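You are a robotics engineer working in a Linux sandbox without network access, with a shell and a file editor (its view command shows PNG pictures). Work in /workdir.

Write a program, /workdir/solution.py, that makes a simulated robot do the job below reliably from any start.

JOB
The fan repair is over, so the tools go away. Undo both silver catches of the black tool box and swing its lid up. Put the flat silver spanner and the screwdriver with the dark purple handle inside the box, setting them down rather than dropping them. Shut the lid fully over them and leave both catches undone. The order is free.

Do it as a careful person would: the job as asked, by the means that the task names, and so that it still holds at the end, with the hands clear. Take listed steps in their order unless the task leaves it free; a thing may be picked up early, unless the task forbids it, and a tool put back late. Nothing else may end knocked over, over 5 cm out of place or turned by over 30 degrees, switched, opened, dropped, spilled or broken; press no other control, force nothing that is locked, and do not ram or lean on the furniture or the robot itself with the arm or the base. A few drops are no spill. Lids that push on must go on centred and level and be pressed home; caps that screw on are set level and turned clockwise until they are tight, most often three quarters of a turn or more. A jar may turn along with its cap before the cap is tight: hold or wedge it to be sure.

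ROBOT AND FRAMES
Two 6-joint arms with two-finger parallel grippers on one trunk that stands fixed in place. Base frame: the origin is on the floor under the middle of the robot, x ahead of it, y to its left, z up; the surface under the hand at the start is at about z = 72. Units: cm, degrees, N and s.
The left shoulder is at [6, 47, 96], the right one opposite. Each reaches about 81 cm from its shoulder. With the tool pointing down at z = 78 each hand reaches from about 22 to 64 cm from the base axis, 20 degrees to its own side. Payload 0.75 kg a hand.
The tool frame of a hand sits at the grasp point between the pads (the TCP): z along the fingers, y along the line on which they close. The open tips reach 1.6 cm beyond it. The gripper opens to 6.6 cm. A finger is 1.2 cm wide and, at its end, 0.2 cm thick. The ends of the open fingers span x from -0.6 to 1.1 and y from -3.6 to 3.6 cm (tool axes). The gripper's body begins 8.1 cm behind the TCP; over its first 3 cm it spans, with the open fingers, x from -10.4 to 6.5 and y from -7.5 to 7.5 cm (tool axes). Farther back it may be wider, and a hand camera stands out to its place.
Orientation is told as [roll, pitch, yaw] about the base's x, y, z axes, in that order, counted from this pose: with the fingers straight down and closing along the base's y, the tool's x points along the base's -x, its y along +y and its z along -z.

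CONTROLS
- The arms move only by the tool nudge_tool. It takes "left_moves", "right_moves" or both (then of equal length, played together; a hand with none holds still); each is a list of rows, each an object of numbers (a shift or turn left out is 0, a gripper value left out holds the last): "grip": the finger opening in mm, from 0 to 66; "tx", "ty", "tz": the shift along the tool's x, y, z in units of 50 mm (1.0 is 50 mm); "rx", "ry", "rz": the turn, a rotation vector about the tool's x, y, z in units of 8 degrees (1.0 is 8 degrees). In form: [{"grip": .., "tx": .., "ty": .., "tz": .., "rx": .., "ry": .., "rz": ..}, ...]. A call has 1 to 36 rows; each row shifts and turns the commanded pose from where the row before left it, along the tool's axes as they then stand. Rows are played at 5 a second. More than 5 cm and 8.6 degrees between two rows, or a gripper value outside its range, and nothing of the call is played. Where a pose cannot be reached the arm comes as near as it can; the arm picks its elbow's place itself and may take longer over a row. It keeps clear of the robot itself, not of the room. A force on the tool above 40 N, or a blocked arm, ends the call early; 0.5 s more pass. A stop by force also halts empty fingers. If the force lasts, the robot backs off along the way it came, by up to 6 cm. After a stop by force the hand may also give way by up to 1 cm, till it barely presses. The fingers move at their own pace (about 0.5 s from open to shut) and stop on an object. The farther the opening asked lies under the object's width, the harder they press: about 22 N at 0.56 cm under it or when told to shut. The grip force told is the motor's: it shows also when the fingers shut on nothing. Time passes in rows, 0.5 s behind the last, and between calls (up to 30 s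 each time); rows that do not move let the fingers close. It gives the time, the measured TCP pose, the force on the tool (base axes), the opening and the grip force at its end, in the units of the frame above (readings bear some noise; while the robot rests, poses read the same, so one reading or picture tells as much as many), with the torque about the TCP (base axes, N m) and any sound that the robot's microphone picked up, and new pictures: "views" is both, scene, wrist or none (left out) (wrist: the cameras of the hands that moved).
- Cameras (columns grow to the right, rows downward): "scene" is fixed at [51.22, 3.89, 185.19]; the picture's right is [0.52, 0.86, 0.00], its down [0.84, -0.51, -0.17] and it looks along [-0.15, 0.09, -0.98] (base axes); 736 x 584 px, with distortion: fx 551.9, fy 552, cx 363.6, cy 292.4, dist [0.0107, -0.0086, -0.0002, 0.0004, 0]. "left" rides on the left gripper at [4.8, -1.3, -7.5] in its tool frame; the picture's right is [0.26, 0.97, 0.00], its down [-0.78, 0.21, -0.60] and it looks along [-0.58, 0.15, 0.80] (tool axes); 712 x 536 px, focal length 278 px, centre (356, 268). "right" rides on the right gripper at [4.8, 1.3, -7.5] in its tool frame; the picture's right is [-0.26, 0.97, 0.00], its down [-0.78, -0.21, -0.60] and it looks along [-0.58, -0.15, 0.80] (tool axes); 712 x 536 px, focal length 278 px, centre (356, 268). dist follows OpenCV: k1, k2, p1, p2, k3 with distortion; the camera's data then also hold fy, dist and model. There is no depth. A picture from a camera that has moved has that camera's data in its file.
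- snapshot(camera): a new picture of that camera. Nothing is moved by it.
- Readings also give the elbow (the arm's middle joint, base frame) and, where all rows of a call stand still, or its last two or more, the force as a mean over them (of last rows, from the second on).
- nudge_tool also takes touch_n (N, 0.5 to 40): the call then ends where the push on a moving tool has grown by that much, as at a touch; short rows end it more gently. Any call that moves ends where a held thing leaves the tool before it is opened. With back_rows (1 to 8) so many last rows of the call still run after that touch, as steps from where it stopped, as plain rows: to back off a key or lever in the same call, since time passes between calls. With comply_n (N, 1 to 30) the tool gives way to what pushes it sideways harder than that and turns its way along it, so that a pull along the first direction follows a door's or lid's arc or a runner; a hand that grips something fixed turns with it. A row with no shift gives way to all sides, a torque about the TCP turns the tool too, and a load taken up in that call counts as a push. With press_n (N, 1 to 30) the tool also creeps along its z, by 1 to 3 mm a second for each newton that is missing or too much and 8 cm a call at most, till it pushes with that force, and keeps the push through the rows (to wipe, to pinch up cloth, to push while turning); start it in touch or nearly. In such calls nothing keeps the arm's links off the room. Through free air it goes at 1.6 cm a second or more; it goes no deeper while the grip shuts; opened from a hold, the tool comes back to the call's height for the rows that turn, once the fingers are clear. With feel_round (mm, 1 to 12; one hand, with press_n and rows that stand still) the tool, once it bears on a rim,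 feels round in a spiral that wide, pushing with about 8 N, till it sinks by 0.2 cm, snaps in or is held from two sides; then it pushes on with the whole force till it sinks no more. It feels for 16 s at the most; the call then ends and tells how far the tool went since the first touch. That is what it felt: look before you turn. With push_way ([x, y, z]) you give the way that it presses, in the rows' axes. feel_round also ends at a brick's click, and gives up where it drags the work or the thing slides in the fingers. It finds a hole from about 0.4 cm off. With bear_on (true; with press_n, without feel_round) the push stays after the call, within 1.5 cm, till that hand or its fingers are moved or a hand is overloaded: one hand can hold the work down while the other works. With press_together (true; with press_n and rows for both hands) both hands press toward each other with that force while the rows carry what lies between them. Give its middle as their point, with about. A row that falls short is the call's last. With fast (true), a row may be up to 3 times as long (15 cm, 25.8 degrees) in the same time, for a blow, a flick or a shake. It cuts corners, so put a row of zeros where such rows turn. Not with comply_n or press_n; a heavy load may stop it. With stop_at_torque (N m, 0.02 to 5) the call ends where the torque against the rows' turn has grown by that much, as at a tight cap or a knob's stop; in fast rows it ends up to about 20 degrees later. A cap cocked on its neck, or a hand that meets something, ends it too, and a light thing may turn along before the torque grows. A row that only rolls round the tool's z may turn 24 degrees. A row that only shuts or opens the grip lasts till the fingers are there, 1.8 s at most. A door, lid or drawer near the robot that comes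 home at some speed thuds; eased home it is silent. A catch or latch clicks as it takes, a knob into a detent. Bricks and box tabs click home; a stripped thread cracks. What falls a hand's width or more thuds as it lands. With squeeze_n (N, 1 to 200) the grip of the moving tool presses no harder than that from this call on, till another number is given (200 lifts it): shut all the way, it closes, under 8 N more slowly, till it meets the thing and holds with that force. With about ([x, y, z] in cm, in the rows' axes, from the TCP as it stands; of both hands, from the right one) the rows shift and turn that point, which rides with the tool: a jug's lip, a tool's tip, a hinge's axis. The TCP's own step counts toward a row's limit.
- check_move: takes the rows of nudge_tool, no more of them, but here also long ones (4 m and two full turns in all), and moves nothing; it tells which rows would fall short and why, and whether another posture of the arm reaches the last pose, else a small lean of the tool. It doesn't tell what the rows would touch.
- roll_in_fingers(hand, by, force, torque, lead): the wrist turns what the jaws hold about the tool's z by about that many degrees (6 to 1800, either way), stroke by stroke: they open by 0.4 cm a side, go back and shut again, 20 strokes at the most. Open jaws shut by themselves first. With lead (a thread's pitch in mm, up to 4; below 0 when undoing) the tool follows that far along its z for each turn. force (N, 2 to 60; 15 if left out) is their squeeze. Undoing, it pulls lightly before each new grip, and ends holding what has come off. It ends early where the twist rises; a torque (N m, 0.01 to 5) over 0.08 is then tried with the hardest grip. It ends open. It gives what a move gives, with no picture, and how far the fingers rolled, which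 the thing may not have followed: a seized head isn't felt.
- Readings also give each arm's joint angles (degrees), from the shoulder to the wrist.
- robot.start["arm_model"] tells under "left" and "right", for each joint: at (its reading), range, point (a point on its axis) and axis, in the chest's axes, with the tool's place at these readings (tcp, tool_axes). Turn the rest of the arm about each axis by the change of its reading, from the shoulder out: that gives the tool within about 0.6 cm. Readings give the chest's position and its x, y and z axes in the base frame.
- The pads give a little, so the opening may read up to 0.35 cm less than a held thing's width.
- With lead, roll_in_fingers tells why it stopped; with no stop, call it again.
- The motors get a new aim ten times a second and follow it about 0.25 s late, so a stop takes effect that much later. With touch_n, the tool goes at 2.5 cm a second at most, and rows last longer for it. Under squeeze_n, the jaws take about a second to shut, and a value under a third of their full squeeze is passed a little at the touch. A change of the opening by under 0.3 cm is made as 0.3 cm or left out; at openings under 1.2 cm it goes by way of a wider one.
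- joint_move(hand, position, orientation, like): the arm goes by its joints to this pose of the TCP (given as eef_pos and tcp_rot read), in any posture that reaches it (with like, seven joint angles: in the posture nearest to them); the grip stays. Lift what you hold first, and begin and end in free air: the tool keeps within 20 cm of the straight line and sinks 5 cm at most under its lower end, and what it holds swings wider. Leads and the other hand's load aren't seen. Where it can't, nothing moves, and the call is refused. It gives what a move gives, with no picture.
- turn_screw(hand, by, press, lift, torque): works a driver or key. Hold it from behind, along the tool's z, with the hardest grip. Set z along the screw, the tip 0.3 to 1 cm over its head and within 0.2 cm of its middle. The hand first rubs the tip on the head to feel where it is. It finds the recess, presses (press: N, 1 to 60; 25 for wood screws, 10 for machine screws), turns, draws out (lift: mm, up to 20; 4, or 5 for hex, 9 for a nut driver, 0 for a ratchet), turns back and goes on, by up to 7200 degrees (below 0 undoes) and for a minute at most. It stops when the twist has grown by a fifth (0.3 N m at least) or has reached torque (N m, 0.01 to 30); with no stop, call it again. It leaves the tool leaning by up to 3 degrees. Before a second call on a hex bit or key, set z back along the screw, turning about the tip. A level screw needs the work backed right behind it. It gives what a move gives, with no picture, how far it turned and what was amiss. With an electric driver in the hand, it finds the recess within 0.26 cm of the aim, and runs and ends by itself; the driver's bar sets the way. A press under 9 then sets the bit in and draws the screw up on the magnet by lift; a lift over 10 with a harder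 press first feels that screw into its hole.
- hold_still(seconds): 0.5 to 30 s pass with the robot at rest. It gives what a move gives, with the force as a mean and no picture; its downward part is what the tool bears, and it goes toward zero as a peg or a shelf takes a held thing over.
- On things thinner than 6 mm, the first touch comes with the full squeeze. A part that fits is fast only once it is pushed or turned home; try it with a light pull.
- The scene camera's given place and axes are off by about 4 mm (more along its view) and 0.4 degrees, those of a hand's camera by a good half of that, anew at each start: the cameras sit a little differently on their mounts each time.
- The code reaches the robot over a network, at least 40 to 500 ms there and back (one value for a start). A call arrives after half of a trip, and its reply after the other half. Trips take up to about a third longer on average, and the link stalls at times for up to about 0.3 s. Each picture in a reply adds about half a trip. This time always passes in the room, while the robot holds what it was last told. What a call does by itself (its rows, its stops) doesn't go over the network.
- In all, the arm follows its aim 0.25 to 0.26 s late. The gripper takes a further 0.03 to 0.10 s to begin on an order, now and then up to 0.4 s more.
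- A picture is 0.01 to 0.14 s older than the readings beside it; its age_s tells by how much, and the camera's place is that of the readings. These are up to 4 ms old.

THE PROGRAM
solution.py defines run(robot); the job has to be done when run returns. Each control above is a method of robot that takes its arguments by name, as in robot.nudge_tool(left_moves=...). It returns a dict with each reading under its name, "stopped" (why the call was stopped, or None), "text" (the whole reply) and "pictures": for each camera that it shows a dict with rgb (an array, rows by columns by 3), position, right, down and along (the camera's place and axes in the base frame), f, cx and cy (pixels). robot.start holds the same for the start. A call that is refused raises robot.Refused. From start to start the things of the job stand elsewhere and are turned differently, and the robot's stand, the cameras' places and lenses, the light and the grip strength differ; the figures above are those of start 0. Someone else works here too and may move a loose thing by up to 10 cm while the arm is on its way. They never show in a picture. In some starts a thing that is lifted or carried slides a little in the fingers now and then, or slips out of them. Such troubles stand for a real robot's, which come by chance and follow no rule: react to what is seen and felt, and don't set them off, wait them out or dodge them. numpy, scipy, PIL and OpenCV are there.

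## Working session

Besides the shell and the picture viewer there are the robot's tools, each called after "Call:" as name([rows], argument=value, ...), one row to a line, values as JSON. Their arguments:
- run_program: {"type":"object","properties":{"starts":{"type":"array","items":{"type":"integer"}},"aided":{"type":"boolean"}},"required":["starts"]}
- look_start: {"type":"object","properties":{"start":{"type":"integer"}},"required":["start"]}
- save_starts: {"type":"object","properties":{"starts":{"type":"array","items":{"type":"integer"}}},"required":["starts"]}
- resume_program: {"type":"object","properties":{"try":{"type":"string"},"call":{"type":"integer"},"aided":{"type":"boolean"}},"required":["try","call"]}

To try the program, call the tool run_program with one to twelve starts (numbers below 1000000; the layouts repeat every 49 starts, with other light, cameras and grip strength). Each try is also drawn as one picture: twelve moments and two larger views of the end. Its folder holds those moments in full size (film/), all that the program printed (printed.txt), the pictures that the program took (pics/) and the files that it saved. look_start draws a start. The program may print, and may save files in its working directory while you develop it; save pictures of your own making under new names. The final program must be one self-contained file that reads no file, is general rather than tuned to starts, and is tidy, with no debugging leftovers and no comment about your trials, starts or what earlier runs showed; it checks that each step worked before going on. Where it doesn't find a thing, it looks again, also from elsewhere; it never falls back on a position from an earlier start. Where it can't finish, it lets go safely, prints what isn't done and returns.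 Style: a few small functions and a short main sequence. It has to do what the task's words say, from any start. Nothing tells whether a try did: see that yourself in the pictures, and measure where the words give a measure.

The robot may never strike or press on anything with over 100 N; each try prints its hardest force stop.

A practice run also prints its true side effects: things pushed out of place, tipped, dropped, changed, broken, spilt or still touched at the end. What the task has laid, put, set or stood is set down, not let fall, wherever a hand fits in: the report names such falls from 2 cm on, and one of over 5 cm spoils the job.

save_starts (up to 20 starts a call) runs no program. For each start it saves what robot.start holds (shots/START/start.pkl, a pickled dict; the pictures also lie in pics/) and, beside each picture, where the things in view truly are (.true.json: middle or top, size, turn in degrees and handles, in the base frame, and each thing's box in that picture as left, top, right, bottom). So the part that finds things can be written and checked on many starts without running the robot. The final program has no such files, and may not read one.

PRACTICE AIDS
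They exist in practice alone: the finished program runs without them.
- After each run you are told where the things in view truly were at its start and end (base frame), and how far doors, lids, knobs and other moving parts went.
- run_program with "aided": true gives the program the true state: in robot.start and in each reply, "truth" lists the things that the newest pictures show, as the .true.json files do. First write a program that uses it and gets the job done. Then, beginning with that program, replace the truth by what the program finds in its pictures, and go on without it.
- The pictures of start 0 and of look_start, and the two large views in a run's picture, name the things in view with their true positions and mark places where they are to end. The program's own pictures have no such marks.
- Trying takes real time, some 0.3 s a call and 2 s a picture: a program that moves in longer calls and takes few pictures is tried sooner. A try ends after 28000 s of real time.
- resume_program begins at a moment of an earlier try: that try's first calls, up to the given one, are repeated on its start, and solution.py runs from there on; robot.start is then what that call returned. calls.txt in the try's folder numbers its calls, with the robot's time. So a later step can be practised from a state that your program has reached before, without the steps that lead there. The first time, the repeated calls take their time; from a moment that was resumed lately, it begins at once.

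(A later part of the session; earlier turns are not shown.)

Call:
run_program(starts=[21,26,20,7], aided=true)

```text
start 21: the program ran to its end; ended at 240 s after 63 calls; force stops 0; side effects: none; picture: runs/013_start21/film.png
truly, at the start (base frame, cm): left tool box catch middle [44.6, 11.2, 84.3], turned to 0.0 degrees (shut 0.0, open 100.0); right tool box catch middle [44.6, -11.2, 84.3], turned to 0.0 degrees (shut 0.0, open 100.0); tool box lid middle [55.8, 0.0, 88.7], turned to -0.0 degrees (shut 0.0, open 105.0); spanner middle [38.6, 36.3, 72.4], turned -8.0 degrees; tool box middle [55.9, 0.0, 78.1], turned -90.0 degrees; cross-head screwdriver middle [29.3, 17.4, 73.5], turned -92.0 degrees
truly, at the end (base frame, cm): left tool box catch middle [44.6, 11.2, 84.3], turned to 0.0 degrees (shut 0.0, open 100.0); right tool box catch middle [44.6, -11.2, 84.3], turned to 0.0 degrees (shut 0.0, open 100.0); tool box lid middle [55.8, 0.0, 88.7], turned to -0.0 degrees (shut 0.0, open 105.0); spanner middle [38.6, 36.3, 72.4], turned -8.0 degrees; tool box middle [55.9, 0.0, 78.1], turned -90.0 degrees; cross-head screwdriver middle [29.3, 17.4, 73.5], turned -92.0 degrees
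truly, parts that move: left tool box catch turns from 0 (shut) to 100 (open) degrees: 0 at the start, 0 to 0 on the way, 0 at the end; right tool box catch turns from 0 (shut) to 100 (open) degrees: 0 at the start, 0 to 0 on the way, 0 at the end; tool box lid turns from 0 (shut) to 105 (open) degrees: -0 at the start, -0 to -0 on the way, -0 at the end
642
left [22. 21. 61. 28. 85.  9.] 0.3 [-0.08 -0.11  0.34] 12.6
left [ 35.  -8. 104.   1.  45. -80.] 0.4 [-0.03  0.09 -0.36] 17.2
left [ 75.  11. 102. -70.  64. -22.] 0.6 [-0.23  0.07  0.36] 20.3
left [  41.   25.   55.  -10.   75. -165.] 0.8 [ 0.2  -0.29 -0.01] 26.7
left [ 60.  11.  77. -29.  53. 155.] 0.5 [-0.14 -0.11  0.34] 45.9
left [ -2.  34.  68.  60.  78. 140.] 0.5 [-0.05 -0.03  0.28] 50.5
left [ 28. -24. 144. 131.  12.  62.] 4.3 [ 0.18  0.16 -0.28] 54.4
664
right [ 21.  -2.  95.  39.  65. -13.] 0.4 [-0.06 -0.25  0.18] 65.1
right [ 50.   8.  90.  -6.  40. -31.] 0.6 [0.01 0.26 0.55] 68.5
right [ 32. -13. 125.  23.  20.  69.] 0.5 [-0.21 -0.02 -0.35] 74.2
right [ -2.  23.  86.  67.  74. 109.] 0.8 [ 0.07 -0.02  0.4 ] 78.7
right [34. 43. 29.  1. 87. 46.] 2.2 [0.22 0.12 0.88] 86.2
right [ 63.  20.  71. -36.  60. 132.] 1.0 [ 0.05 -0.08 -0.35] 89.7
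right [  70.   30.   60.  -54.   81. -131.] 0.3 [-0.04 -0.06  0.36] 104.2
right [   3.   19.   58.   32.   82. -151.] 1.5 [0.22 0.01 0.33] 108.5
none
none
none
none
skip 15 45

start 26: the program ran to its end; ended at 112 s after 27 calls; force stops 0; side effects: none; picture: runs/013_start26/film.png
truly, at the start (base frame, cm): left tool box catch middle [59.1, -31.1, 84.3], turned to 0.0 degrees (shut 0.0, open 100.0); right tool box catch middle [60.7, -8.7, 84.3], turned to 0.0 degrees (shut 0.0, open 100.0); tool box lid middle [48.7, -19.1, 88.7], turned to -0.0 degrees (shut 0.0, open 105.0); spanner middle [41.3, 23.0, 72.4], turned -147.0 degrees; tool box middle [48.6, -19.1, 78.1], turned 86.0 degrees; cross-head screwdriver middle [26.7, -14.8, 73.5], turned 67.0 degrees
truly, at the end (base frame, cm): left tool box catch middle [59.1, -31.1, 84.3], turned to 0.0 degrees (shut 0.0, open 100.0); right tool box catch middle [60.7, -8.7, 84.3], turned to 0.0 degrees (shut 0.0, open 100.0); tool box lid middle [48.7, -19.1, 88.7], turned to -0.0 degrees (shut 0.0, open 105.0); spanner middle [41.3, 23.0, 72.4], turned -147.0 degrees; tool box middle [48.6, -19.1, 78.1], turned 86.0 degrees; cross-head screwdriver middle [26.7, -14.8, 73.5], turned 67.0 degrees
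truly, parts that move: left tool box catch turns from 0 (shut) to 100 (open) degrees: 0 at the start, 0 to 0 on the way, 0 at the end; right tool box catch turns from 0 (shut) to 100 (open) degrees: 0 at the start, 0 to 0 on the way, 0 at the end; tool box lid turns from 0 (shut) to 105 (open) degrees: -0 at the start, -0 to -0 on the way, -0 at the end
345
left [38. 25. 55. 32. 76. -7.] 0.2 [-0.16 -0.01  0.28] 10.1
left [20. 15. 92. 67. 62. 30.] 0.5 [-0.14  0.04 -0.35] 14.2
left [ 53.  14.  88.  32.  25. 130.] 1.3 [ 0.05 -0.04  0.47] 18.4
left [ 66.  -1. 106. -28.  34.  74.] 0.6 [ 0.01 -0.02 -0.32] 29.6
left [ 83.  35.  55. -42.  72.  35.] 0.2 [-0.07 -0.03  0.27] 32.8
left [  79.   46.   45.  -56.   70. -135.] 0.3 [-0.04 -0.11  0.32] 42.1
1285
right [ 34.  -1.  95. -13.  74.  59.] 0.5 [ 0.11 -0.    0.4 ] 71.2
right [ 72. -35. 132. -43.  68. 122.] 0.4 [-0.2   0.03 -0.21] 77.9
right [  7.  -4. 110.  44.  51. 152.] 0.7 [ 0.29 -0.05  0.45] 84.0
right [ 67.  38.  31. -40. 104. 155.] 1.3 [-0.13 -0.    0.36] 88.7

start 20: the program ran to its end; ended at 125 s after 28 calls; force stops 0; side effects: none; picture: runs/013_start20/film.png
truly, at the start (base frame, cm): left tool box catch middle [40.0, -42.2, 84.3], turned to 0.0 degrees (shut 0.0, open 100.0); right tool box catch middle [58.2, -29.1, 84.3], turned to 0.0 degrees (shut 0.0, open 100.0); tool box lid middle [42.6, -26.5, 88.7], turned to -0.0 degrees (shut 0.0, open 105.0); spanner middle [63.1, 18.9, 72.4], turned -83.0 degrees; tool box middle [42.6, -26.5, 78.1], turned 36.0 degrees; cross-head screwdriver middle [30.4, -5.6, 73.5], turned -146.0 degrees
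truly, at the end (base frame, cm): left tool box catch middle [40.0, -42.2, 84.3], turned to 0.0 degrees (shut 0.0, open 100.0); right tool box catch middle [58.2, -29.1, 84.3], turned to 0.0 degrees (shut 0.0, open 100.0); tool box lid middle [42.6, -26.5, 88.7], turned to -0.0 degrees (shut 0.0, open 105.0); spanner middle [63.1, 18.9, 72.4], turned -83.0 degrees; tool box middle [42.6, -26.5, 78.1], turned 36.0 degrees; cross-head screwdriver middle [30.4, -5.6, 73.5], turned -146.0 degrees
truly, parts that move: left tool box catch turns from 0 (shut) to 100 (open) degrees: 0 at the start, 0 to 0 on the way, 0 at the end; right tool box catch turns from 0 (shut) to 100 (open) degrees: 0 at the start, 0 to 0 on the way, 0 at the end; tool box lid turns from 0 (shut) to 105 (open) degrees: -0 at the start, -0 to -0 on the way, -0 at the end; right table drawer slides from 0 (shut) to 300 (open) mm: 0 at the start, 0 to 0 on the way, 0 at the end
274
left [ 33.  40.  45.  41.  74. -31.] 0.5 [-0.14 -0.31  0.21] 9.1
left [ 77.  21.  58. -30.  73. -35.] 0.6 [0.2  0.32 0.09] 13.3
left [  47.   42.   31.   35.   70. -167.] 0.8 [ 0.01 -0.02  0.28] 20.1
left [ 51.  15. 104. 110.  17.  78.] 2.7 [-0.17 -0.02  0.51] 54.8
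1412
right [ -9.  56.  33.  59. 114.  27.] 6.3 [ 0.36 -0.14 -0.03] 92.7
right [ 79.  34.  38. -43. 116. 146.] 2.0 [0.01 0.24 0.26] 99.1
right [ 70. -12. 120. -56.  58. 150.] 0.8 [-0.13  0.23 -0.27] 102.9

start 7: the program crashed; ended at 46 s after 13 calls; force stops 1, the hardest at 40 N; side effects: none; picture: runs/013_start7/film.png
truly, at the start (base frame, cm): left tool box catch middle [33.8, -6.2, 84.3], turned to 0.0 degrees (shut 0.0, open 100.0); right tool box catch middle [34.8, -28.5, 84.3], turned to 0.0 degrees (shut 0.0, open 100.0); tool box lid middle [45.5, -16.8, 88.7], turned to -0.0 degrees (shut 0.0, open 105.0); spanner middle [33.5, 31.8, 72.4], turned 29.0 degrees; tool box middle [45.6, -16.8, 78.1], turned -87.0 degrees; cross-head screwdriver middle [28.0, 11.4, 73.5], turned -163.0 degrees
truly, at the end (base frame, cm): left tool box catch middle [33.8, -6.2, 84.3], turned to 0.0 degrees (shut 0.0, open 100.0); right tool box catch middle [34.8, -28.5, 84.3], turned to 0.0 degrees (shut 0.0, open 100.0); tool box lid middle [45.5, -16.8, 88.7], turned to -0.0 degrees (shut 0.0, open 105.0); spanner middle [33.5, 31.8, 72.4], turned 29.0 degrees; tool box middle [45.6, -16.8, 78.1], turned -87.0 degrees; cross-head screwdriver middle [28.0, 11.4, 73.5], turned -163.0 degrees; steel parts dish middle [53.0, 22.0, 73.3], turned -90.0 degrees
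truly, parts that move: left tool box catch turns from 0 (shut) to 100 (open) degrees: 0 at the start, 0 to 0 on the way, 0 at the end; right tool box catch turns from 0 (shut) to 100 (open) degrees: 0 at the start, 0 to 0 on the way, 0 at the end; tool box lid turns from 0 (shut) to 105 (open) degrees: -0 at the start, -0 to -0 on the way, -0 at the end
446
left [36. 24. 71. 46. 65.  5.] 0.3 [0.08 0.07 0.36] 9.8
left [ 60.  -3.  85. -14.  67. -43.] 0.3 [-0.01  0.06 -0.31] 14.3
left [ 91.  49.  38. -63.  90. -39.] 1.0 [-0.16 -0.04  0.47] 17.5
left [ 80.  -7. 128. -93.  40. -50.] 0.6 [ 0.05 -0.22 -0.25] 21.1
left [  88.   33.   71.  -68.   46. -160.] 0.4 [0.15 0.16 0.29] 25.2
left [  60.   38.   45.  -12.   54. -158.] 0.6 [-0.12 -0.09  0.29] 28.6
left [ 26.  55.  30.  66.  88. 104.] 1.6 [ 0.03 -0.02  0.51] 44.3
Traceback (most recent call last):
  File "solution.py", line 320, in run
    travel(a,q,blocks,views='wrist')
    ~~~~~~^^^^^^^^^^^^^^^^^^^^^^^^^^
  File "solution.py", line 273, in travel
    raise Unfinished(f"the {arm.hand} arm met something on its way")
<run_path>.Unfinished: the left arm met something on its way
```

```bash
cd /workdir; ls; ls src dev runs; wc -l src/*.py; cat src/p1.py
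```

```text
crop.py
dev
last.sh
mont.py
pics
runs
shots
solution.py
src
start0
tab.py
v
dev:
arm0.py
cal1.py
cal2.py
cam.py
chk.py
e1.py
e10.py
e2.py
e3.py
e4.py
e5.py
e6.py
e7.py
e8.py
e9.py
fitlid.py
kin.py
lag.py
lag2.py
lib0.py
sfm1.py
sfm2.py
sfm3.py
sfm4.py
util.py

runs:
002_start1
004_start0
005_start4
006_start4
007_start4
008_start4
009_start4
010_start13
010_start4
011_start0
011_start13
011_start21
011_start4
012_start26
012_start4
013_start20
013_start21
013_start26
013_start7

src:
p1.py
p2.py
p2a.py
p3.py
  279 src/p1.py
   33 src/p2.py
   23 src/p2a.py
   86 src/p3.py
  421 total
"""Put the spanner and the screwdriver away in the tool box. Units: cm and degrees."""
import cv2
import numpy as np
from scipy.ndimage import map_coordinates
from scipy.spatial.transform import Rotation

X, Y, Z = 0, 1, 2
TABLE = 72.0


class Unfinished(Exception):
    """A step of the job could not be done."""


# ---------------------------------------------------------------- geometry

def shift(x=0.0, y=0.0, z=0.0):
    """Translations as 4x4 matrices; the arguments broadcast."""
    offset = np.stack(np.broadcast_arrays(x, y, z), -1)
    pose = np.tile(np.eye(4), offset.shape[:-1] + (1, 1))
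    pose[..., :3, 3] = offset
    return pose


def rot(axis, angle):
    """Rotations about X, Y or Z as 4x4 matrices."""
    i, j = (axis + 1) % 3, (axis + 2) % 3
    pose = np.tile(np.eye(4), np.shape(angle) + (1, 1))
    pose[..., i, i] = pose[..., j, j] = np.cos(np.radians(angle))
    pose[..., j, i] = np.sin(np.radians(angle))
    pose[..., i, j] = -pose[..., j, i]
    return pose


def small_pose(values):
    return shift(*values[:3]) @ rot(X, values[3]) @ rot(Y, values[4]) @ rot(Z, values[5])


def place(pose, points):
    """Points (n, 3) of a frame, seen from outside it."""
    return np.asarray(points, float) @ np.swapaxes(pose[..., :3, :3], -1, -2) + pose[..., None, :3, 3]


def unit(vectors):
    return vectors / np.linalg.norm(vectors, axis=-1, keepdims=True)


def angle_of(y, x):
    return np.degrees(np.arctan2(y, x))


def wrapped(angle):
    return (angle + 180) % 360 - 180


def step_size(step):
    """Length of a motion in cm, 2.5 degrees of turn counting as 1 cm."""
    turn = np.degrees(np.arccos(np.clip((np.trace(step, axis1=-2, axis2=-1) - 2) / 2, -1, 1)))
    return np.maximum(np.linalg.norm(step[..., :3, 3], axis=-1), turn / 2.5)


def fraction(step, share):
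    part = shift(*share * step[:3, 3])
    part[:3, :3] = Rotation.from_rotvec(share * Rotation.from_matrix(step[:3, :3]).as_rotvec()).as_matrix()
    return part


def resampled(points, lengths):
    """Evenly spaced points on a polyline, at most one unit of the given segment lengths apart."""
    along = np.r_[0, np.cumsum(lengths + 1e-6)]
    stops = np.linspace(0, along[-1], int(along[-1]) + 2)
    return np.stack([np.interp(stops, along, column) for column in points.T], -1)


def grid(*axes):
    """All combinations of the given values, one flat array per axis."""
    return [a.ravel() for a in np.meshgrid(*axes, indexing="ij")]


inverse = np.linalg.inv

# ---------------------------------------------------------------- the arms

LOWEST = np.array([-45, -55, 27, -168, 12, -168])
HIGHEST = np.array([95, 66, 150, 168, 121, 168])
HAND_LENGTH, TIP = 19.97, 1.6


def link_poses(side, q):
    """Frames of the upper arm, the forearm and the tool; side is 1 (right) or -1 (left)."""
    q = np.moveaxis(np.asarray(q, float), -1, 0)
    upper = shift(6, -47 * side, 96) @ rot(Z, side * q[0]) @ rot(Y, q[1])
    fore = upper @ shift(5.95, 0, 30) @ rot(Y, q[2])
    wrist = fore @ shift(z=30) @ rot(Z, side * q[3]) @ rot(Y, q[4]) @ rot(Z, side * q[5])
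    return upper, fore, wrist @ shift(z=HAND_LENGTH)


def joints_for(side, tool):
    """Joint angles that give these tool poses; NaN where there are none."""
    x, y, z = np.moveaxis((tool @ shift(z=-HAND_LENGTH))[..., :3, 3] - [6, -47 * side, 96], -1, 0)
    upper, kink = np.hypot(5.95, 30), angle_of(5.95, 30)
    bend = np.arccos(np.clip((x * x + y * y + z * z - upper ** 2 - 900) / (60 * upper), -1, 1))
    waist, elbow = angle_of(y, x), np.degrees(bend) + kink
    shoulder = angle_of(np.hypot(x, y), z) - angle_of(30 * np.sin(bend), upper + 30 * np.cos(bend)) - kink
    rest = rot(Y, -shoulder - elbow) @ rot(Z, -waist) @ tool
    q = np.stack([side * waist, shoulder, elbow, side * angle_of(rest[..., 1, 2], rest[..., 0, 2]),
                  np.degrees(np.arccos(np.clip(rest[..., 2, 2], -1, 1))),
                  side * angle_of(rest[..., 2, 1], -rest[..., 2, 0])], -1)
    return np.where(((q >= LOWEST) & (q <= HIGHEST)).all(-1, keepdims=True), q, np.nan)


def gravity_load(q):
    """Rough gravity torque on each joint, in N m."""
    _, shoulder, elbow, roll, pitch, _ = np.moveaxis(np.radians(q), -1, 0)
    fore = shoulder + elbow
    hand = np.sin(fore) * np.cos(pitch) + np.cos(fore) * np.cos(roll) * np.sin(pitch)
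    at_elbow = 3.3 * np.sin(fore) + 0.65 * hand
    at_shoulder = at_elbow + 5.7 * np.sin(shoulder) + 1.1 * np.cos(shoulder)
    return at_shoulder[..., None] * np.eye(6)[1] + at_elbow[..., None] * np.eye(6)[2]


def servo_lag(q, way):
    """How far the command leads the joints while they move the given way (-1 to 1)."""
    load = gravity_load(q)
    return way * ([0.15, 0.5, 0.25, 0.25, 0.27, 0.18] + 0.09 * abs(load)) - load * [0, 0.22, 0.13, 0, 0, 0]


class Arm:
    """One arm, moved in true joint angles: reading errors and joint friction are made up for."""

    def __init__(self, robot, hand):
        self.robot, self.hand, self.side = robot, hand, 1 if hand == "right" else -1
        self.errors = np.zeros(14)      # joint offsets (6), sag (2), camera mount (6)
        self.reply, self.heard = robot.start, ""
        self.command, self.way = self.tool, np.zeros(6)
        self.grip = 6.6

    @property
    def reading(self):
        return np.delete(self.reply[self.hand + "_joint angles"], 2)

    @property
    def gap(self):
        return self.reply[self.hand + "_finger_gap"]

    @property
    def joints(self):
        return self.corrected(self.reading, self.errors)

    @property
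    def tool(self):
        return link_poses(self.side, self.joints)[2]

    @staticmethod
    def corrected(reading, errors):
        return reading + errors[:6] + gravity_load(reading) * np.r_[0, errors[6:8], 0, 0, 0]

    def camera_pose(self, reading, errors):
        mount = shift(4.8, 1.3 * self.side, -7.5) @ rot(Z, 90 + 14.83 * self.side) @ rot(X, -36.65)
        return link_poses(self.side, self.corrected(reading, errors))[2] @ small_pose(errors[8:]) @ mount

    def follow(self, path, grips=None, pace=2.5, free=True, **options):
        """Go through joint waypoints, about pace cm a row. Tells whether the arm got through."""
        grips = np.r_[self.grip, np.broadcast_to(self.grip if grips is None else grips, len(path))]
        points = np.c_[np.vstack([self.joints, path]), grips]
        points = resampled(points, abs(np.diff(points, axis=0)).max(1) / 2)
        tools = link_poses(self.side, points[:, :6])[2]
        steps = np.maximum(step_size(inverse(tools[:-1]) @ tools[1:]), abs(np.diff(points, axis=0)).max(1) / 3)
        points = resampled(points, steps / pace)
        for first in range(0, len(points) - 1, 32):
            if not self.play(points[first:first + 33], free, **(options if first + 33 >= len(points) else {})):
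                return False
        return True

    def play(self, points, free, **options):
        """One call of the robot; in free air its reply also corrects the tracked command."""
        rows = []
        for before, point in zip(points, points[1:]):
            q = point[:6]
            self.way = np.clip(self.way + (q - before[:6]) / 0.12, -1, 1)
            goal = link_poses(self.side, 2 * q - self.corrected(q, self.errors) + servo_lag(q, self.way))[2]
            step = inverse(self.command) @ goal
            step = fraction(step, min(1, 3.3 / (step_size(step) + 1e-9)))
            self.command = self.command @ step
            turn = Rotation.from_matrix(step[:3, :3]).as_rotvec(degrees=True)
            values = np.r_[step[:3, 3] / 5, turn / 8, np.clip(10 * point[6], 0, 66)]
            rows.append(dict(zip(("tx", "ty", "tz", "rx", "ry", "rz", "grip"), values.tolist())))
        self.grip = points[-1, 6]
        self.reply = self.robot.nudge_tool(**{self.hand + "_moves": rows + [{}] * 2}, **options)
        self.heard += "".join(line for line in self.reply["text"].splitlines() if "heard" in line)
        if self.reply["stopped"]:
            self.command, self.way = link_poses(self.side, self.reading)[2], np.zeros(6)
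            return False
        slip = inverse(self.command) @ link_poses(self.side, self.reading + servo_lag(self.reading, self.way))[2]
        if free:
            self.command = self.command @ fraction(slip, 0.8 * min(1, 1.5 / (step_size(slip) + 1e-9)))
        return step_size(slip) < 4

    def settle(self, q, within=0.12):
        """Home in on a joint pose in free air."""
        goal = link_poses(self.side, q)[2]
        for _ in range(4):
            if np.linalg.norm(place(self.tool, [[0, 0, TIP]]) - place(goal, [[0, 0, TIP]])) < within:
                break
            self.follow([q])


# ---------------------------------------------------------------- keeping clear

def hand_shape(gap):
    """Balls (x, y, z, radius) that cover the hand, in the tool frame."""
    balls = [(0, 0, z, 3.6) for z in (-13, -17, -20)] + [(5, 0, -8, 2.0), (-8, 0, -9.5, 3.2), (-8, 0, -13, 3.2)]
    balls += [(x, y, -9.8, 1.9) for x in (-1.2, 1.2) for y in (-5.8, -3, 0, 3, 5.8)]
    for back, thick, low, high in ((0.15, 0.3, -0.35, 0.85), (1.5, 0.8, -0.9, 1.4), (3.5, 1.8, -1.7, 2.3),
                                   (6, 2.4, -2.6, 3.4), (8, 2.4, -2.6, 3.4)):
        r = thick / 2
        balls += [(x, s * (gap / 2 + r), TIP - back, r) for x in (low + r, high - r) for s in (-1, 1)]
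    return np.array(balls)


def block(frame, low, high):
    """An obstacle: the inverse of its centre's pose, and its half sizes."""
    low, high = np.array(low, float), np.array(high, float)
    return inverse(frame @ shift(*(low + high) / 2)), (high - low) / 2


def distance(blocks, points):
    """Distance of points (..., n, 3) from the nearest obstacle."""
    nearest = np.inf
    for to_block, half in blocks:
        out = abs(place(to_block, points)) - half
        nearest = np.minimum(nearest, np.linalg.norm(np.maximum(out, 0), axis=-1) + np.minimum(out.max(-1), 0))
    return nearest


def clearance(side, q, shape, blocks):
    """Least room between the obstacles and the arm with this hand shape; -9 out of reach."""
    _, fore, tool = link_poses(side, q)
    points = np.concatenate([place(tool, shape[:, :3]), place(fore, [(0, 0, z) for z in range(0, 30, 5)])], -2)
    return np.nan_to_num((distance(blocks, points) - np.r_[shape[:, 3], [3.8] * 6]).min(-1), nan=-9)


ROBOT = [block(np.eye(4), (-30, -60, 78), (18.5, 60, 84.5)), block(np.eye(4), (-25, -8, 78), (-8, 8, 200))]
WALLS = [block(np.eye(4), (-50, -120, 0), (150, -76, 200)), block(np.eye(4), (-50, 85, 0), (150, 120, 200))]


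def table_top(height=0.0):
    return [block(np.eye(4), (-50, -120, 0), (150, 120, TABLE + height))]


def route(arm, goal, shape, blocks, room=3.0):
    """Joint waypoints to the goal that keep the room asked for, or as much as the ends have."""
    start, rng = arm.joints, np.random.default_rng(0)
    at_start, at_goal = clearance(arm.side, [start, goal], shape, blocks)
    share = np.linspace(0, 1, 33)[1:-1]
    needed = np.minimum(room, np.minimum(at_start + 12 * share, at_goal + 12 * (1 - share))) - 0.3
    for spread in (0, 8, 16, 16, 30, 30, 45):
        vias = np.array([2 * start + goal, start + 2 * goal]) / 3
        vias = vias + spread * (rng.normal(size=(150, 1, 6)) + 0.6 * rng.normal(size=(150, 2, 6)))
        vias = np.clip(vias[:150 if spread else 1], LOWEST, HIGHEST)
        ways = np.concatenate([np.tile(start, (len(vias), 1, 1)), vias, np.tile(goal, (len(vias), 1, 1))], 1)
        weights = np.maximum(1 - abs(3 * share[:, None] - np.arange(4)), 0)
        clear = (clearance(arm.side, weights @ ways, shape, blocks) >= needed).all(1)
        if clear.any():
            return ways[clear][np.linalg.norm(np.diff(ways[clear], axis=1), axis=2).sum(1).argmin(), 1:]
    raise Unfinished(f"no free way for the {arm.hand} arm")


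def travel(arm, goal, blocks, grip=None, load=(), **options):
    """Move through free air to a joint pose."""
    shape = np.vstack([hand_shape(arm.gap), hand_shape(arm.gap if grip is None else grip), *load])
    if not arm.follow(route(arm, goal, shape, blocks), grip, **options):
        raise Unfinished(f"the {arm.hand} arm met something on its way")


def park(arm, blocks):
    travel(arm, joints_for(arm.side, shift(30, -47 * arm.side, 116) @ rot(Y, 180)), blocks)
```

```bash
cd /workdir; cat src/p2a.py src/p2.py src/p3.py; cat dev/util.py dev/e10.py dev/cal1.py dev/cal2.py
```

```text
def lookouts(arm, frame, spread, ranges, blocks, room, count=4000):
    """Random clear joint poses whose camera sees spots around the frame's origin past the fingers."""
    rng = np.random.default_rng(1)
    pick = lambda low, high: rng.uniform(low, high, count)
    cameras = (frame @ shift(pick(-1, 1) * spread[0], pick(-1, 1) * spread[1]) @ rot(Z, pick(0, 360))
               @ rot(Y, 180 - 60 * pick(0, 1) ** 0.5) @ shift(z=-pick(*ranges)) @ rot(Z, pick(0, 360)) @ rot(X, -22))
    q = joints_for(arm.side, cameras @ inverse(arm.camera_pose(arm.reading, arm.errors)) @ arm.tool)
    return q[clearance(arm.side, q, hand_shape(6.6), blocks) > room]


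def tour(arm, poses, count):
    """A varied choice of the poses, in a short order."""
    poses = poses[:4 * count]
    scaled = poses / [0.6, 0.8, 1, 1.2, 1, 2.5]
    chosen = [np.linalg.norm(poses - arm.joints, axis=1).argmin()]
    while len(chosen) < count:
        chosen.append(np.linalg.norm(scaled[:, None] - scaled[chosen], axis=2).min(1).argmax())
    order = [chosen.pop(0)]
    while chosen:
        order.append(chosen.pop(np.linalg.norm(poses[chosen] - poses[order[-1]], axis=1).argmin()))
    return poses[order]


# ---------------------------------------------------------------- pictures

class View:
    """A picture; a hand's picture keeps the arm and its joint readings."""

    def __init__(self, picture, arm=None):
        self.arm, self.reading = arm, arm and arm.reading
        self.rgb = picture["rgb"]
        self.lens = np.array([[picture["f"], 0, picture["cx"] - 0.5],
                              [0, picture.get("fy", picture["f"]), picture["cy"] - 0.5], [0, 0, 1]])
        if "dist" in picture:
            self.rgb = cv2.undistort(self.rgb, self.lens, np.array(picture["dist"]))
        self.told = shift(*picture["position"])
        self.told[:3, :3] = np.column_stack([picture["right"], picture["down"], picture["along"]])
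        logs = np.log(cv2.GaussianBlur(self.rgb.astype(np.float32), (0, 0), 0.7) + 4)
        self.warmth, self.light = logs[..., 0] - logs[..., 2], logs.mean(-1)

    def pixels(self, pose, points):
        seen = place(inverse(pose), points) @ self.lens.T
        return seen[..., :2] / np.maximum(seen[..., 2:], 1e-3)

    def rays(self, pixels):
        return unit(np.c_[pixels, np.ones(len(pixels))] @ inverse(self.lens).T)

    def unhidden(self, pixels):
        """Which pixels the open fingers leave free."""
        return (pixels[:, 1] < 175) | (abs(pixels[:, 0] - 356) < 70) | (self.arm is None)


def sample(image, pixels):
    return map_coordinates(image, [pixels[..., 1], pixels[..., 0]], order=1, cval=np.nan)


def features(view):
    """SIFT features as rays and descriptors."""
    grey = (255 * (cv2.cvtColor(view.rgb, cv2.COLOR_RGB2GRAY) / 255) ** 0.6).astype(np.uint8)
    spots, looks = cv2.SIFT_create(2000, contrastThreshold=0.012).detectAndCompute(grey, None)
    pixels = np.array([spot.pt for spot in spots]) - 0.25
    keep = view.unhidden(pixels)
    return view.rays(pixels[keep]), np.sqrt(looks / looks.sum(1, keepdims=True))[keep]


def matches(views, poses):
    """Pairs of rays to the same spot: (first views, their rays, second views, their rays)."""
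    found, pairs = [features(view) for view in views], []
    for i, j in zip(*np.triu_indices(len(views), 1)):
        gaps = np.sqrt(np.maximum(2 - 2 * found[i][1] @ found[j][1].T, 0))
        best, two = gaps.argmin(1), np.partition(gaps, 1, axis=1)
        sure = (two[:, 0] < 0.78 * two[:, 1]) & (gaps.argmin(0)[best] == np.arange(len(best)))
        pair = np.full(sure.sum(), i), found[i][0][sure], np.full(sure.sum(), j), found[j][0][best[sure]]
        near = abs(ray_misses(poses, pair)) < 50
        if near.sum() >= 8:
            pairs.append([column[near] for column in pair])
    return [np.concatenate(column) for column in zip(*pairs)]


def ray_misses(poses, pairs):
    """By how many pixels matched rays pass each other."""
    i, first, j, second = pairs
    base = unit(poses[i, :3, 3] - poses[j, :3, 3])
    first, second = (poses[i, :3, :3] @ first[..., None])[..., 0], (poses[j, :3, :3] @ second[..., None])[..., 0]
    across = np.cross(base, first), np.cross(base, second)
    return 278 * (across[0] * second).sum(1) / np.sqrt((across[0] ** 2 + across[1] ** 2).sum(1))


def fit(misses, values, sigmas, tolerance, means=0.0):
    """Two robust Gauss-Newton steps; misses beyond the tolerance count less and less."""
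    for _ in range(2):
        now = misses(values)
        weights = 1 / np.hypot(tolerance, now) / np.sqrt(2)
        slopes = np.array([misses(values + 1e-3 * step) - now for step in np.diag(sigmas)]) * weights / 1e-3
        pull = slopes @ (weights * now) + (values - means) / sigmas
        values = values - sigmas * np.linalg.solve(slopes @ slopes.T + np.eye(len(values)), pull)
    return values


def box_frame(values):
    """The box's frame from (x, y, heading): x points out of its front, z is the height."""
    return shift(values[0], values[1]) @ rot(Z, values[2])


def lid_outline(eye):
    """Where the shut lid's rounded top edges show against the background from the eye (box frame).

    Gives points, their outward normals, and whether the wall under each is out of sight."""
    points, normals, hidden = [], [], []
    for heading, out, half in ((0, LID[0], LID[1]), (90, LID[1], LID[0]), (180, LID[0], LID[1]), (270, LID[1], LID[0])):
        edge = rot(Z, heading) @ shift(out - LID[3], 0, LID[2] - LID[3])
        x, _, z = place(inverse(edge), [eye])[0]
        slope = np.arctan2(z, x) - np.arccos(LID[3] / np.hypot(x, z))
        normal = np.array([np.cos(slope), 0, np.sin(slope)])
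        along = np.linspace(3 - half, half - 3, 2 * round(half))
        points += list(place(edge, LID[3] * normal + np.outer(along, [0, 1, 0])))
        normals += [edge[:3, :3] @ normal] * len(along)
        hidden += [slope > 0] * len(along)
    return np.array(points), np.array(normals), np.array(hidden)


def find_edges(view, pose, points, normals, reach):
    """Look across an outline for the step from box to background: spots, directions and strengths."""
    pixels = view.pixels(pose, points)
    along = unit(view.pixels(pose, points + 0.05 * np.cross(normals, [0, 0, 1])) - pixels)
    across = view.pixels(pose, points + 0.05 * normals) - pixels
    across = unit(across - along * (across * along).sum(1, keepdims=True))
    steps = np.arange(-reach - 1, reach + 1.1, 0.25)
    profile = sample(view.warmth + 0.3 * view.light, pixels[:, None] + steps[:, None] * across[:, None])
    rise = np.nan_to_num(profile[:, 8:] - profile[:, :-8])
    spots = pixels + steps[4:-4][rise.argmax(1), None] * across
    return spots, across, rise.max(1) * view.unhidden(spots)


def outline_misses(view, pose, reach):
    """A function that tells, for a camera pose in the box's frame, how far the lid's outline is off."""
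    points, normals, hidden = lid_outline(pose[:3, 3])
    spots, across, strength = find_edges(view, pose, points, normals, reach)
    seen = hidden & (strength > 0.14)
    return lambda at: ((view.pixels(at, lid_outline(at[:3, 3])[0]) - spots) * across).sum(1)[seen]


import pickle
np.set_printoptions(precision=2, suppress=True, linewidth=170)
def truth(r): return {x['name']:x for x in r['truth']}
def true_box(th):
    l,r,p=[np.array(th[k]['pivot']) for k in ('left tool box catch','right tool box catch','tool box lid')]
    c=((l+r)/2+p)/2; a=(l-r)[:2]; n=((l+r)/2-p)[:2]
    return np.array([c[0],c[1],np.degrees(np.angle(complex(*n)+complex(*a)*1j))])
def run(robot):
    arms=[Arm(robot,h) for h in ('left','right')]; log=[]
    b=true_box(truth(robot.start)); box=shift(b[0],b[1])@rot(Z,b[2])
    blocks=ROBOT+WALLS+table_top(12)+[block(box,(-12,-21,72),(12,21,93))]
    for a in arms:
        a.reply=arms[0].reply; park(a,blocks)
    log.append(dict(h='scene',pic=robot.snapshot(camera='scene')['pictures']['scene']))
    for a in arms:
        L=lookouts(a,box@shift(z=89),(6,14),(24,42),blocks,6); print(len(L))
        for q in tour(a,L,10):
            travel(a,q,blocks,views='wrist')
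            e=a.tool[:3,3]-link_poses(a.side,q)[2][:3,3]
            if np.linalg.norm(e)>.25: print(a.hand,q.round(),abs(a.joints-q).max().round(1),e,a.reply['t'])
            log.append(dict(h=a.hand,q=a.reading,pic=a.reply['pictures'][a.hand]))
        park(a,blocks)
    if abs(b[0]-55.9)<.2:
        low=ROBOT+WALLS+table_top(4)+[block(box,(-12,-21,72),(12,21,93))]
        def look(a,cams,room=2.5):
            q=joints_for(a.side,cams@inverse(a.camera_pose(a.reading,a.errors))@a.tool)
            q=q[clearance(a.side,q,hand_shape(6.6),low)>room]
            if not len(q): print('none'); return
            q=q[np.linalg.norm(q-a.joints,axis=1).argmin()]; travel(a,q,low,views='wrist')
            log.append(dict(h=a.hand,q=a.reading,pic=a.reply['pictures'][a.hand],close=1))
        L,R=arms
        for a in arms:
            s=a.side
            for tgt,az,el,d in (((10.5,0,85),60*s,10,16),((10.5,0,85),30*s,0,16),((10.5,0,85),50*s,45,16),((11,11.2*s,84),75*s,10,16),((11,11.2*s,84),30*s,20,16),((0,0,91),80*s,20,20),((0,0,91),20*s,15,22)):
                roll,off=grid(np.arange(0,360,15.),[-25,-15,-5.])
                look(a,box@shift(*tgt)@rot(Z,az)@rot(Y,-90-el)@shift(z=-d)@rot(Z,roll)@rot(X,off))
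            park(a,low)
        G=[]
        travel(L,joints_for(-1,shift(38,12,112)@rot(Z,-60)@rot(Y,90)@rot(Z,0)) if 0 else L.joints,blocks)
        cams=shift(40,-12,112)@rot(Z,-90)@rot(Y,90)@shift(z=-27)@rot(Z,np.arange(0,360,15.))@rot(X,-15)
        look(L,cams)
        for grip in (0,):
          for az,el,roll in [(15,0,r) for r in (0,45,90,135,180,225,270,315)]+[(60,0,0),(60,0,90)]:
            q=joints_for(1,shift(46,-12,112)@rot(Z,az)@rot(Y,90+el)@rot(Z,roll))
            if np.isnan(q).any(): print('skip',az,roll); continue
            travel(R,q,blocks,grip=grip)
            G.append(dict(qr=R.reading,ql=L.reading,gap=R.gap,pic=robot.snapshot(camera='left')['pictures']['left']))
        pickle.dump(G,open('grip.pkl','wb'))
    pickle.dump((b,log),open('log.pkl','wb'))
import sys,time
exec(open('/workdir/src/p1.py').read()+open('/workdir/src/p2.py').read()+open('/workdir/dev/util.py').read())
def load(run):
    b,log=pickle.load(open(run+'/log.pkl','rb'))
    class R: start={'left_joint angles':[0]*7,'right_joint angles':[0]*7}
    arms={h:Arm(R,h) for h in('left','right')}; V=[]
    for l in log:
        a=arms.get(l['h'])
        if a: a.reply={a.hand+'_joint angles':np.insert(l['q'],2,0)}
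        V.append(View(l['pic'],a))
    return b,arms,V
def pose(v): return v.arm.camera_pose(v.reading,v.arm.errors) if v.arm else v.told
def feats(v,rect):
    g=np.clip((v.light-np.log(10))*78,0,255).astype(np.uint8); g=(255*(cv2.cvtColor(v.rgb,cv2.COLOR_RGB2GRAY)/255)**.6).astype(np.uint8)
    sift=cv2.SIFT_create(2000,contrastThreshold=.012,edgeThreshold=10)
    if rect:
        S=np.array([[.15,0,15],[0,-.15,60],[0,0,1]])
        H=v.lens@inverse(pose(v))[:3]@np.array([[1,0,0],[0,1,0],[0,0,rect],[0,0,1]])@S
        g=cv2.warpPerspective(g,H,(600,750),flags=cv2.WARP_INVERSE_MAP|cv2.INTER_CUBIC)
    k,d=sift.detectAndCompute(g,None); uv=np.array([x.pt for x in k])-.25
    if rect:
        w=np.c_[uv,np.ones(len(uv))]@H.T; uv=w[:,:2]/w[:,2:]; ok=(w[:,2]>0)&(uv>4).all(1)&(uv<np.array(v.rgb.shape[1::-1])-5).all(1); uv,d=uv[ok],d[ok]
    return uv,np.sqrt(d/d.sum(1,keepdims=True))
if __name__=='__main__':
  b,arms,V=load(sys.argv[1])
  for rect in (0,72):
    t=time.time(); F=[feats(v,rect) for v in V]; print([len(f[0]) for f in F],time.time()-t)
    C=np.zeros((len(V),len(V)),int)
    for i in range(len(V)):
        for j in range(i):
            S=F[i][1]@F[j][1].T; D=np.sqrt(np.maximum(2-2*S,0)); bb=D.argmin(1); o=np.partition(D,1,axis=1); ok=(o[:,0]<.8*o[:,1])&(D.argmin(0)[bb]==np.arange(len(bb)))
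            ua,ub=F[i][0][ok],F[j][0][bb[ok]]; Pa,Pb=pose(V[i]),pose(V[j])
            ra,rb=V[i].rays(ua)@Pa[:3,:3].T,V[j].rays(ub)@Pb[:3,:3].T
            pa=Pa[:3,3]+ra*((72-Pa[2,3])/ra[:,2:]);pb=Pb[:3,3]+rb*((72-Pb[2,3])/rb[:,2:])
            g=(np.linalg.norm(pa-pb,axis=1)<10)&(np.linalg.norm(ua-ub,axis=1)>3)
            if g.sum()>=6:
                H,inl=cv2.findHomography(ua[g],ub[g],cv2.RANSAC,2.); C[i,j]=C[j,i]=inl.sum() if inl is not None else 0
    print(C,C.sum()//2,time.time()-t)
import sys,time
exec(open('/workdir/dev/cal1.py').read().split("if __name__")[0]+open('/workdir/src/p3.py').read())
LID=np.array([10.33,20,89,1.])
SIG=np.r_[1,.6,.6,4,1.5,2,.04,.1,[.25]*3,[.3]*3]
def draw(v,pose,P,col,im=None):
    im=v.rgb[...,::-1].copy() if im is None else im
    for p in v.pixels(pose,P):
        if abs(p).max()<2000: cv2.circle(im,tuple(np.round(p*16).astype(int).tolist()),12,col,-1,cv2.LINE_AA,4)
    return im
def calibrate(a,W,b,verbose=True):
    R=np.array([v.reading for v in W]); pairs=matches(W,a.camera_pose(R,np.zeros(14))); e=np.zeros(14)
    for tol in (12,6,3,1.5,.8):
        e=fit(lambda e:ray_misses(a.camera_pose(R,e),pairs),e,SIG,tol)
    m=ray_misses(a.camera_pose(R,e),pairs); 
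    if verbose: print(a.hand,len(m),(abs(m)<1).sum(),e)
    B=inverse(box_frame(b))
    for reach in (16,8,4,2.5,2.5):
        fs=[outline_misses(v,p,reach) for v,p in zip(W,B@a.camera_pose(R,e))]
        def mis(e):
            P=a.camera_pose(R,e); return np.concatenate([ray_misses(P,pairs)]+[f(p) for f,p in zip(fs,B@P)])
        e=fit(mis,e,SIG,reach/4); mm=mis(e)
        if verbose: print('   ',reach,(abs(mm[:len(m)])<1).sum(),len(mm)-len(m),np.median(abs(mm[len(m):])).round(2),e)
    a.errors=e; return pairs
if __name__=='__main__':
    b,arms,V=load(sys.argv[1]); ims=[]; PR={}
    for a in arms.values():
        W=[v for v in V if v.arm is a]; t=time.time(); PR[a]=calibrate(a,W,b); print(time.time()-t)
    x=np.r_[arms['left'].errors,arms['right'].errors,LID,b]; x0=np.r_[np.zeros(28),LID,b]
    for it in range(3):
        fs={a:[outline_misses(v,inverse(box_frame(x[32:]))@a.camera_pose(v.reading,e),2.5) for v in V if v.arm is a] for a,e in zip(arms.values(),(x[:14],x[14:28]))}
        def mis(x):
            LID[:]=x[28:32]; out=[]
            for a,e in zip(arms.values(),(x[:14],x[14:28])):
                P=a.camera_pose(np.array([v.reading for v in V if v.arm is a]),e); out+=[ray_misses(P,PR[a])]+[f(p) for f,p in zip(fs[a],inverse(box_frame(x[32:]))@P)]
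            return np.concatenate(out)
        x=fit(mis,x,np.r_[SIG,SIG,.3,.3,.5,.5,.5,.5,.5],.5,x0); print(x[:14],x[14:28],x[28:32],x[32:]-b,np.median(abs(mis(x))))
    arms['left'].errors,arms['right'].errors=x[:14],x[14:28]
    for v in V[1:]:
        p=inverse(box_frame(x[32:]))@pose(v); P,N,h=lid_outline(p[:3,3]); ims.append(draw(v,p,P[h],(0,255,0))[:330])
    cv2.imwrite('/workdir/v/a.png',np.vstack([np.hstack(ims[i:i+3]) for i in (0,3,12,15,21)]))
    pickle.dump(x,open(sys.argv[1]+'/cal.pkl','wb'))
```

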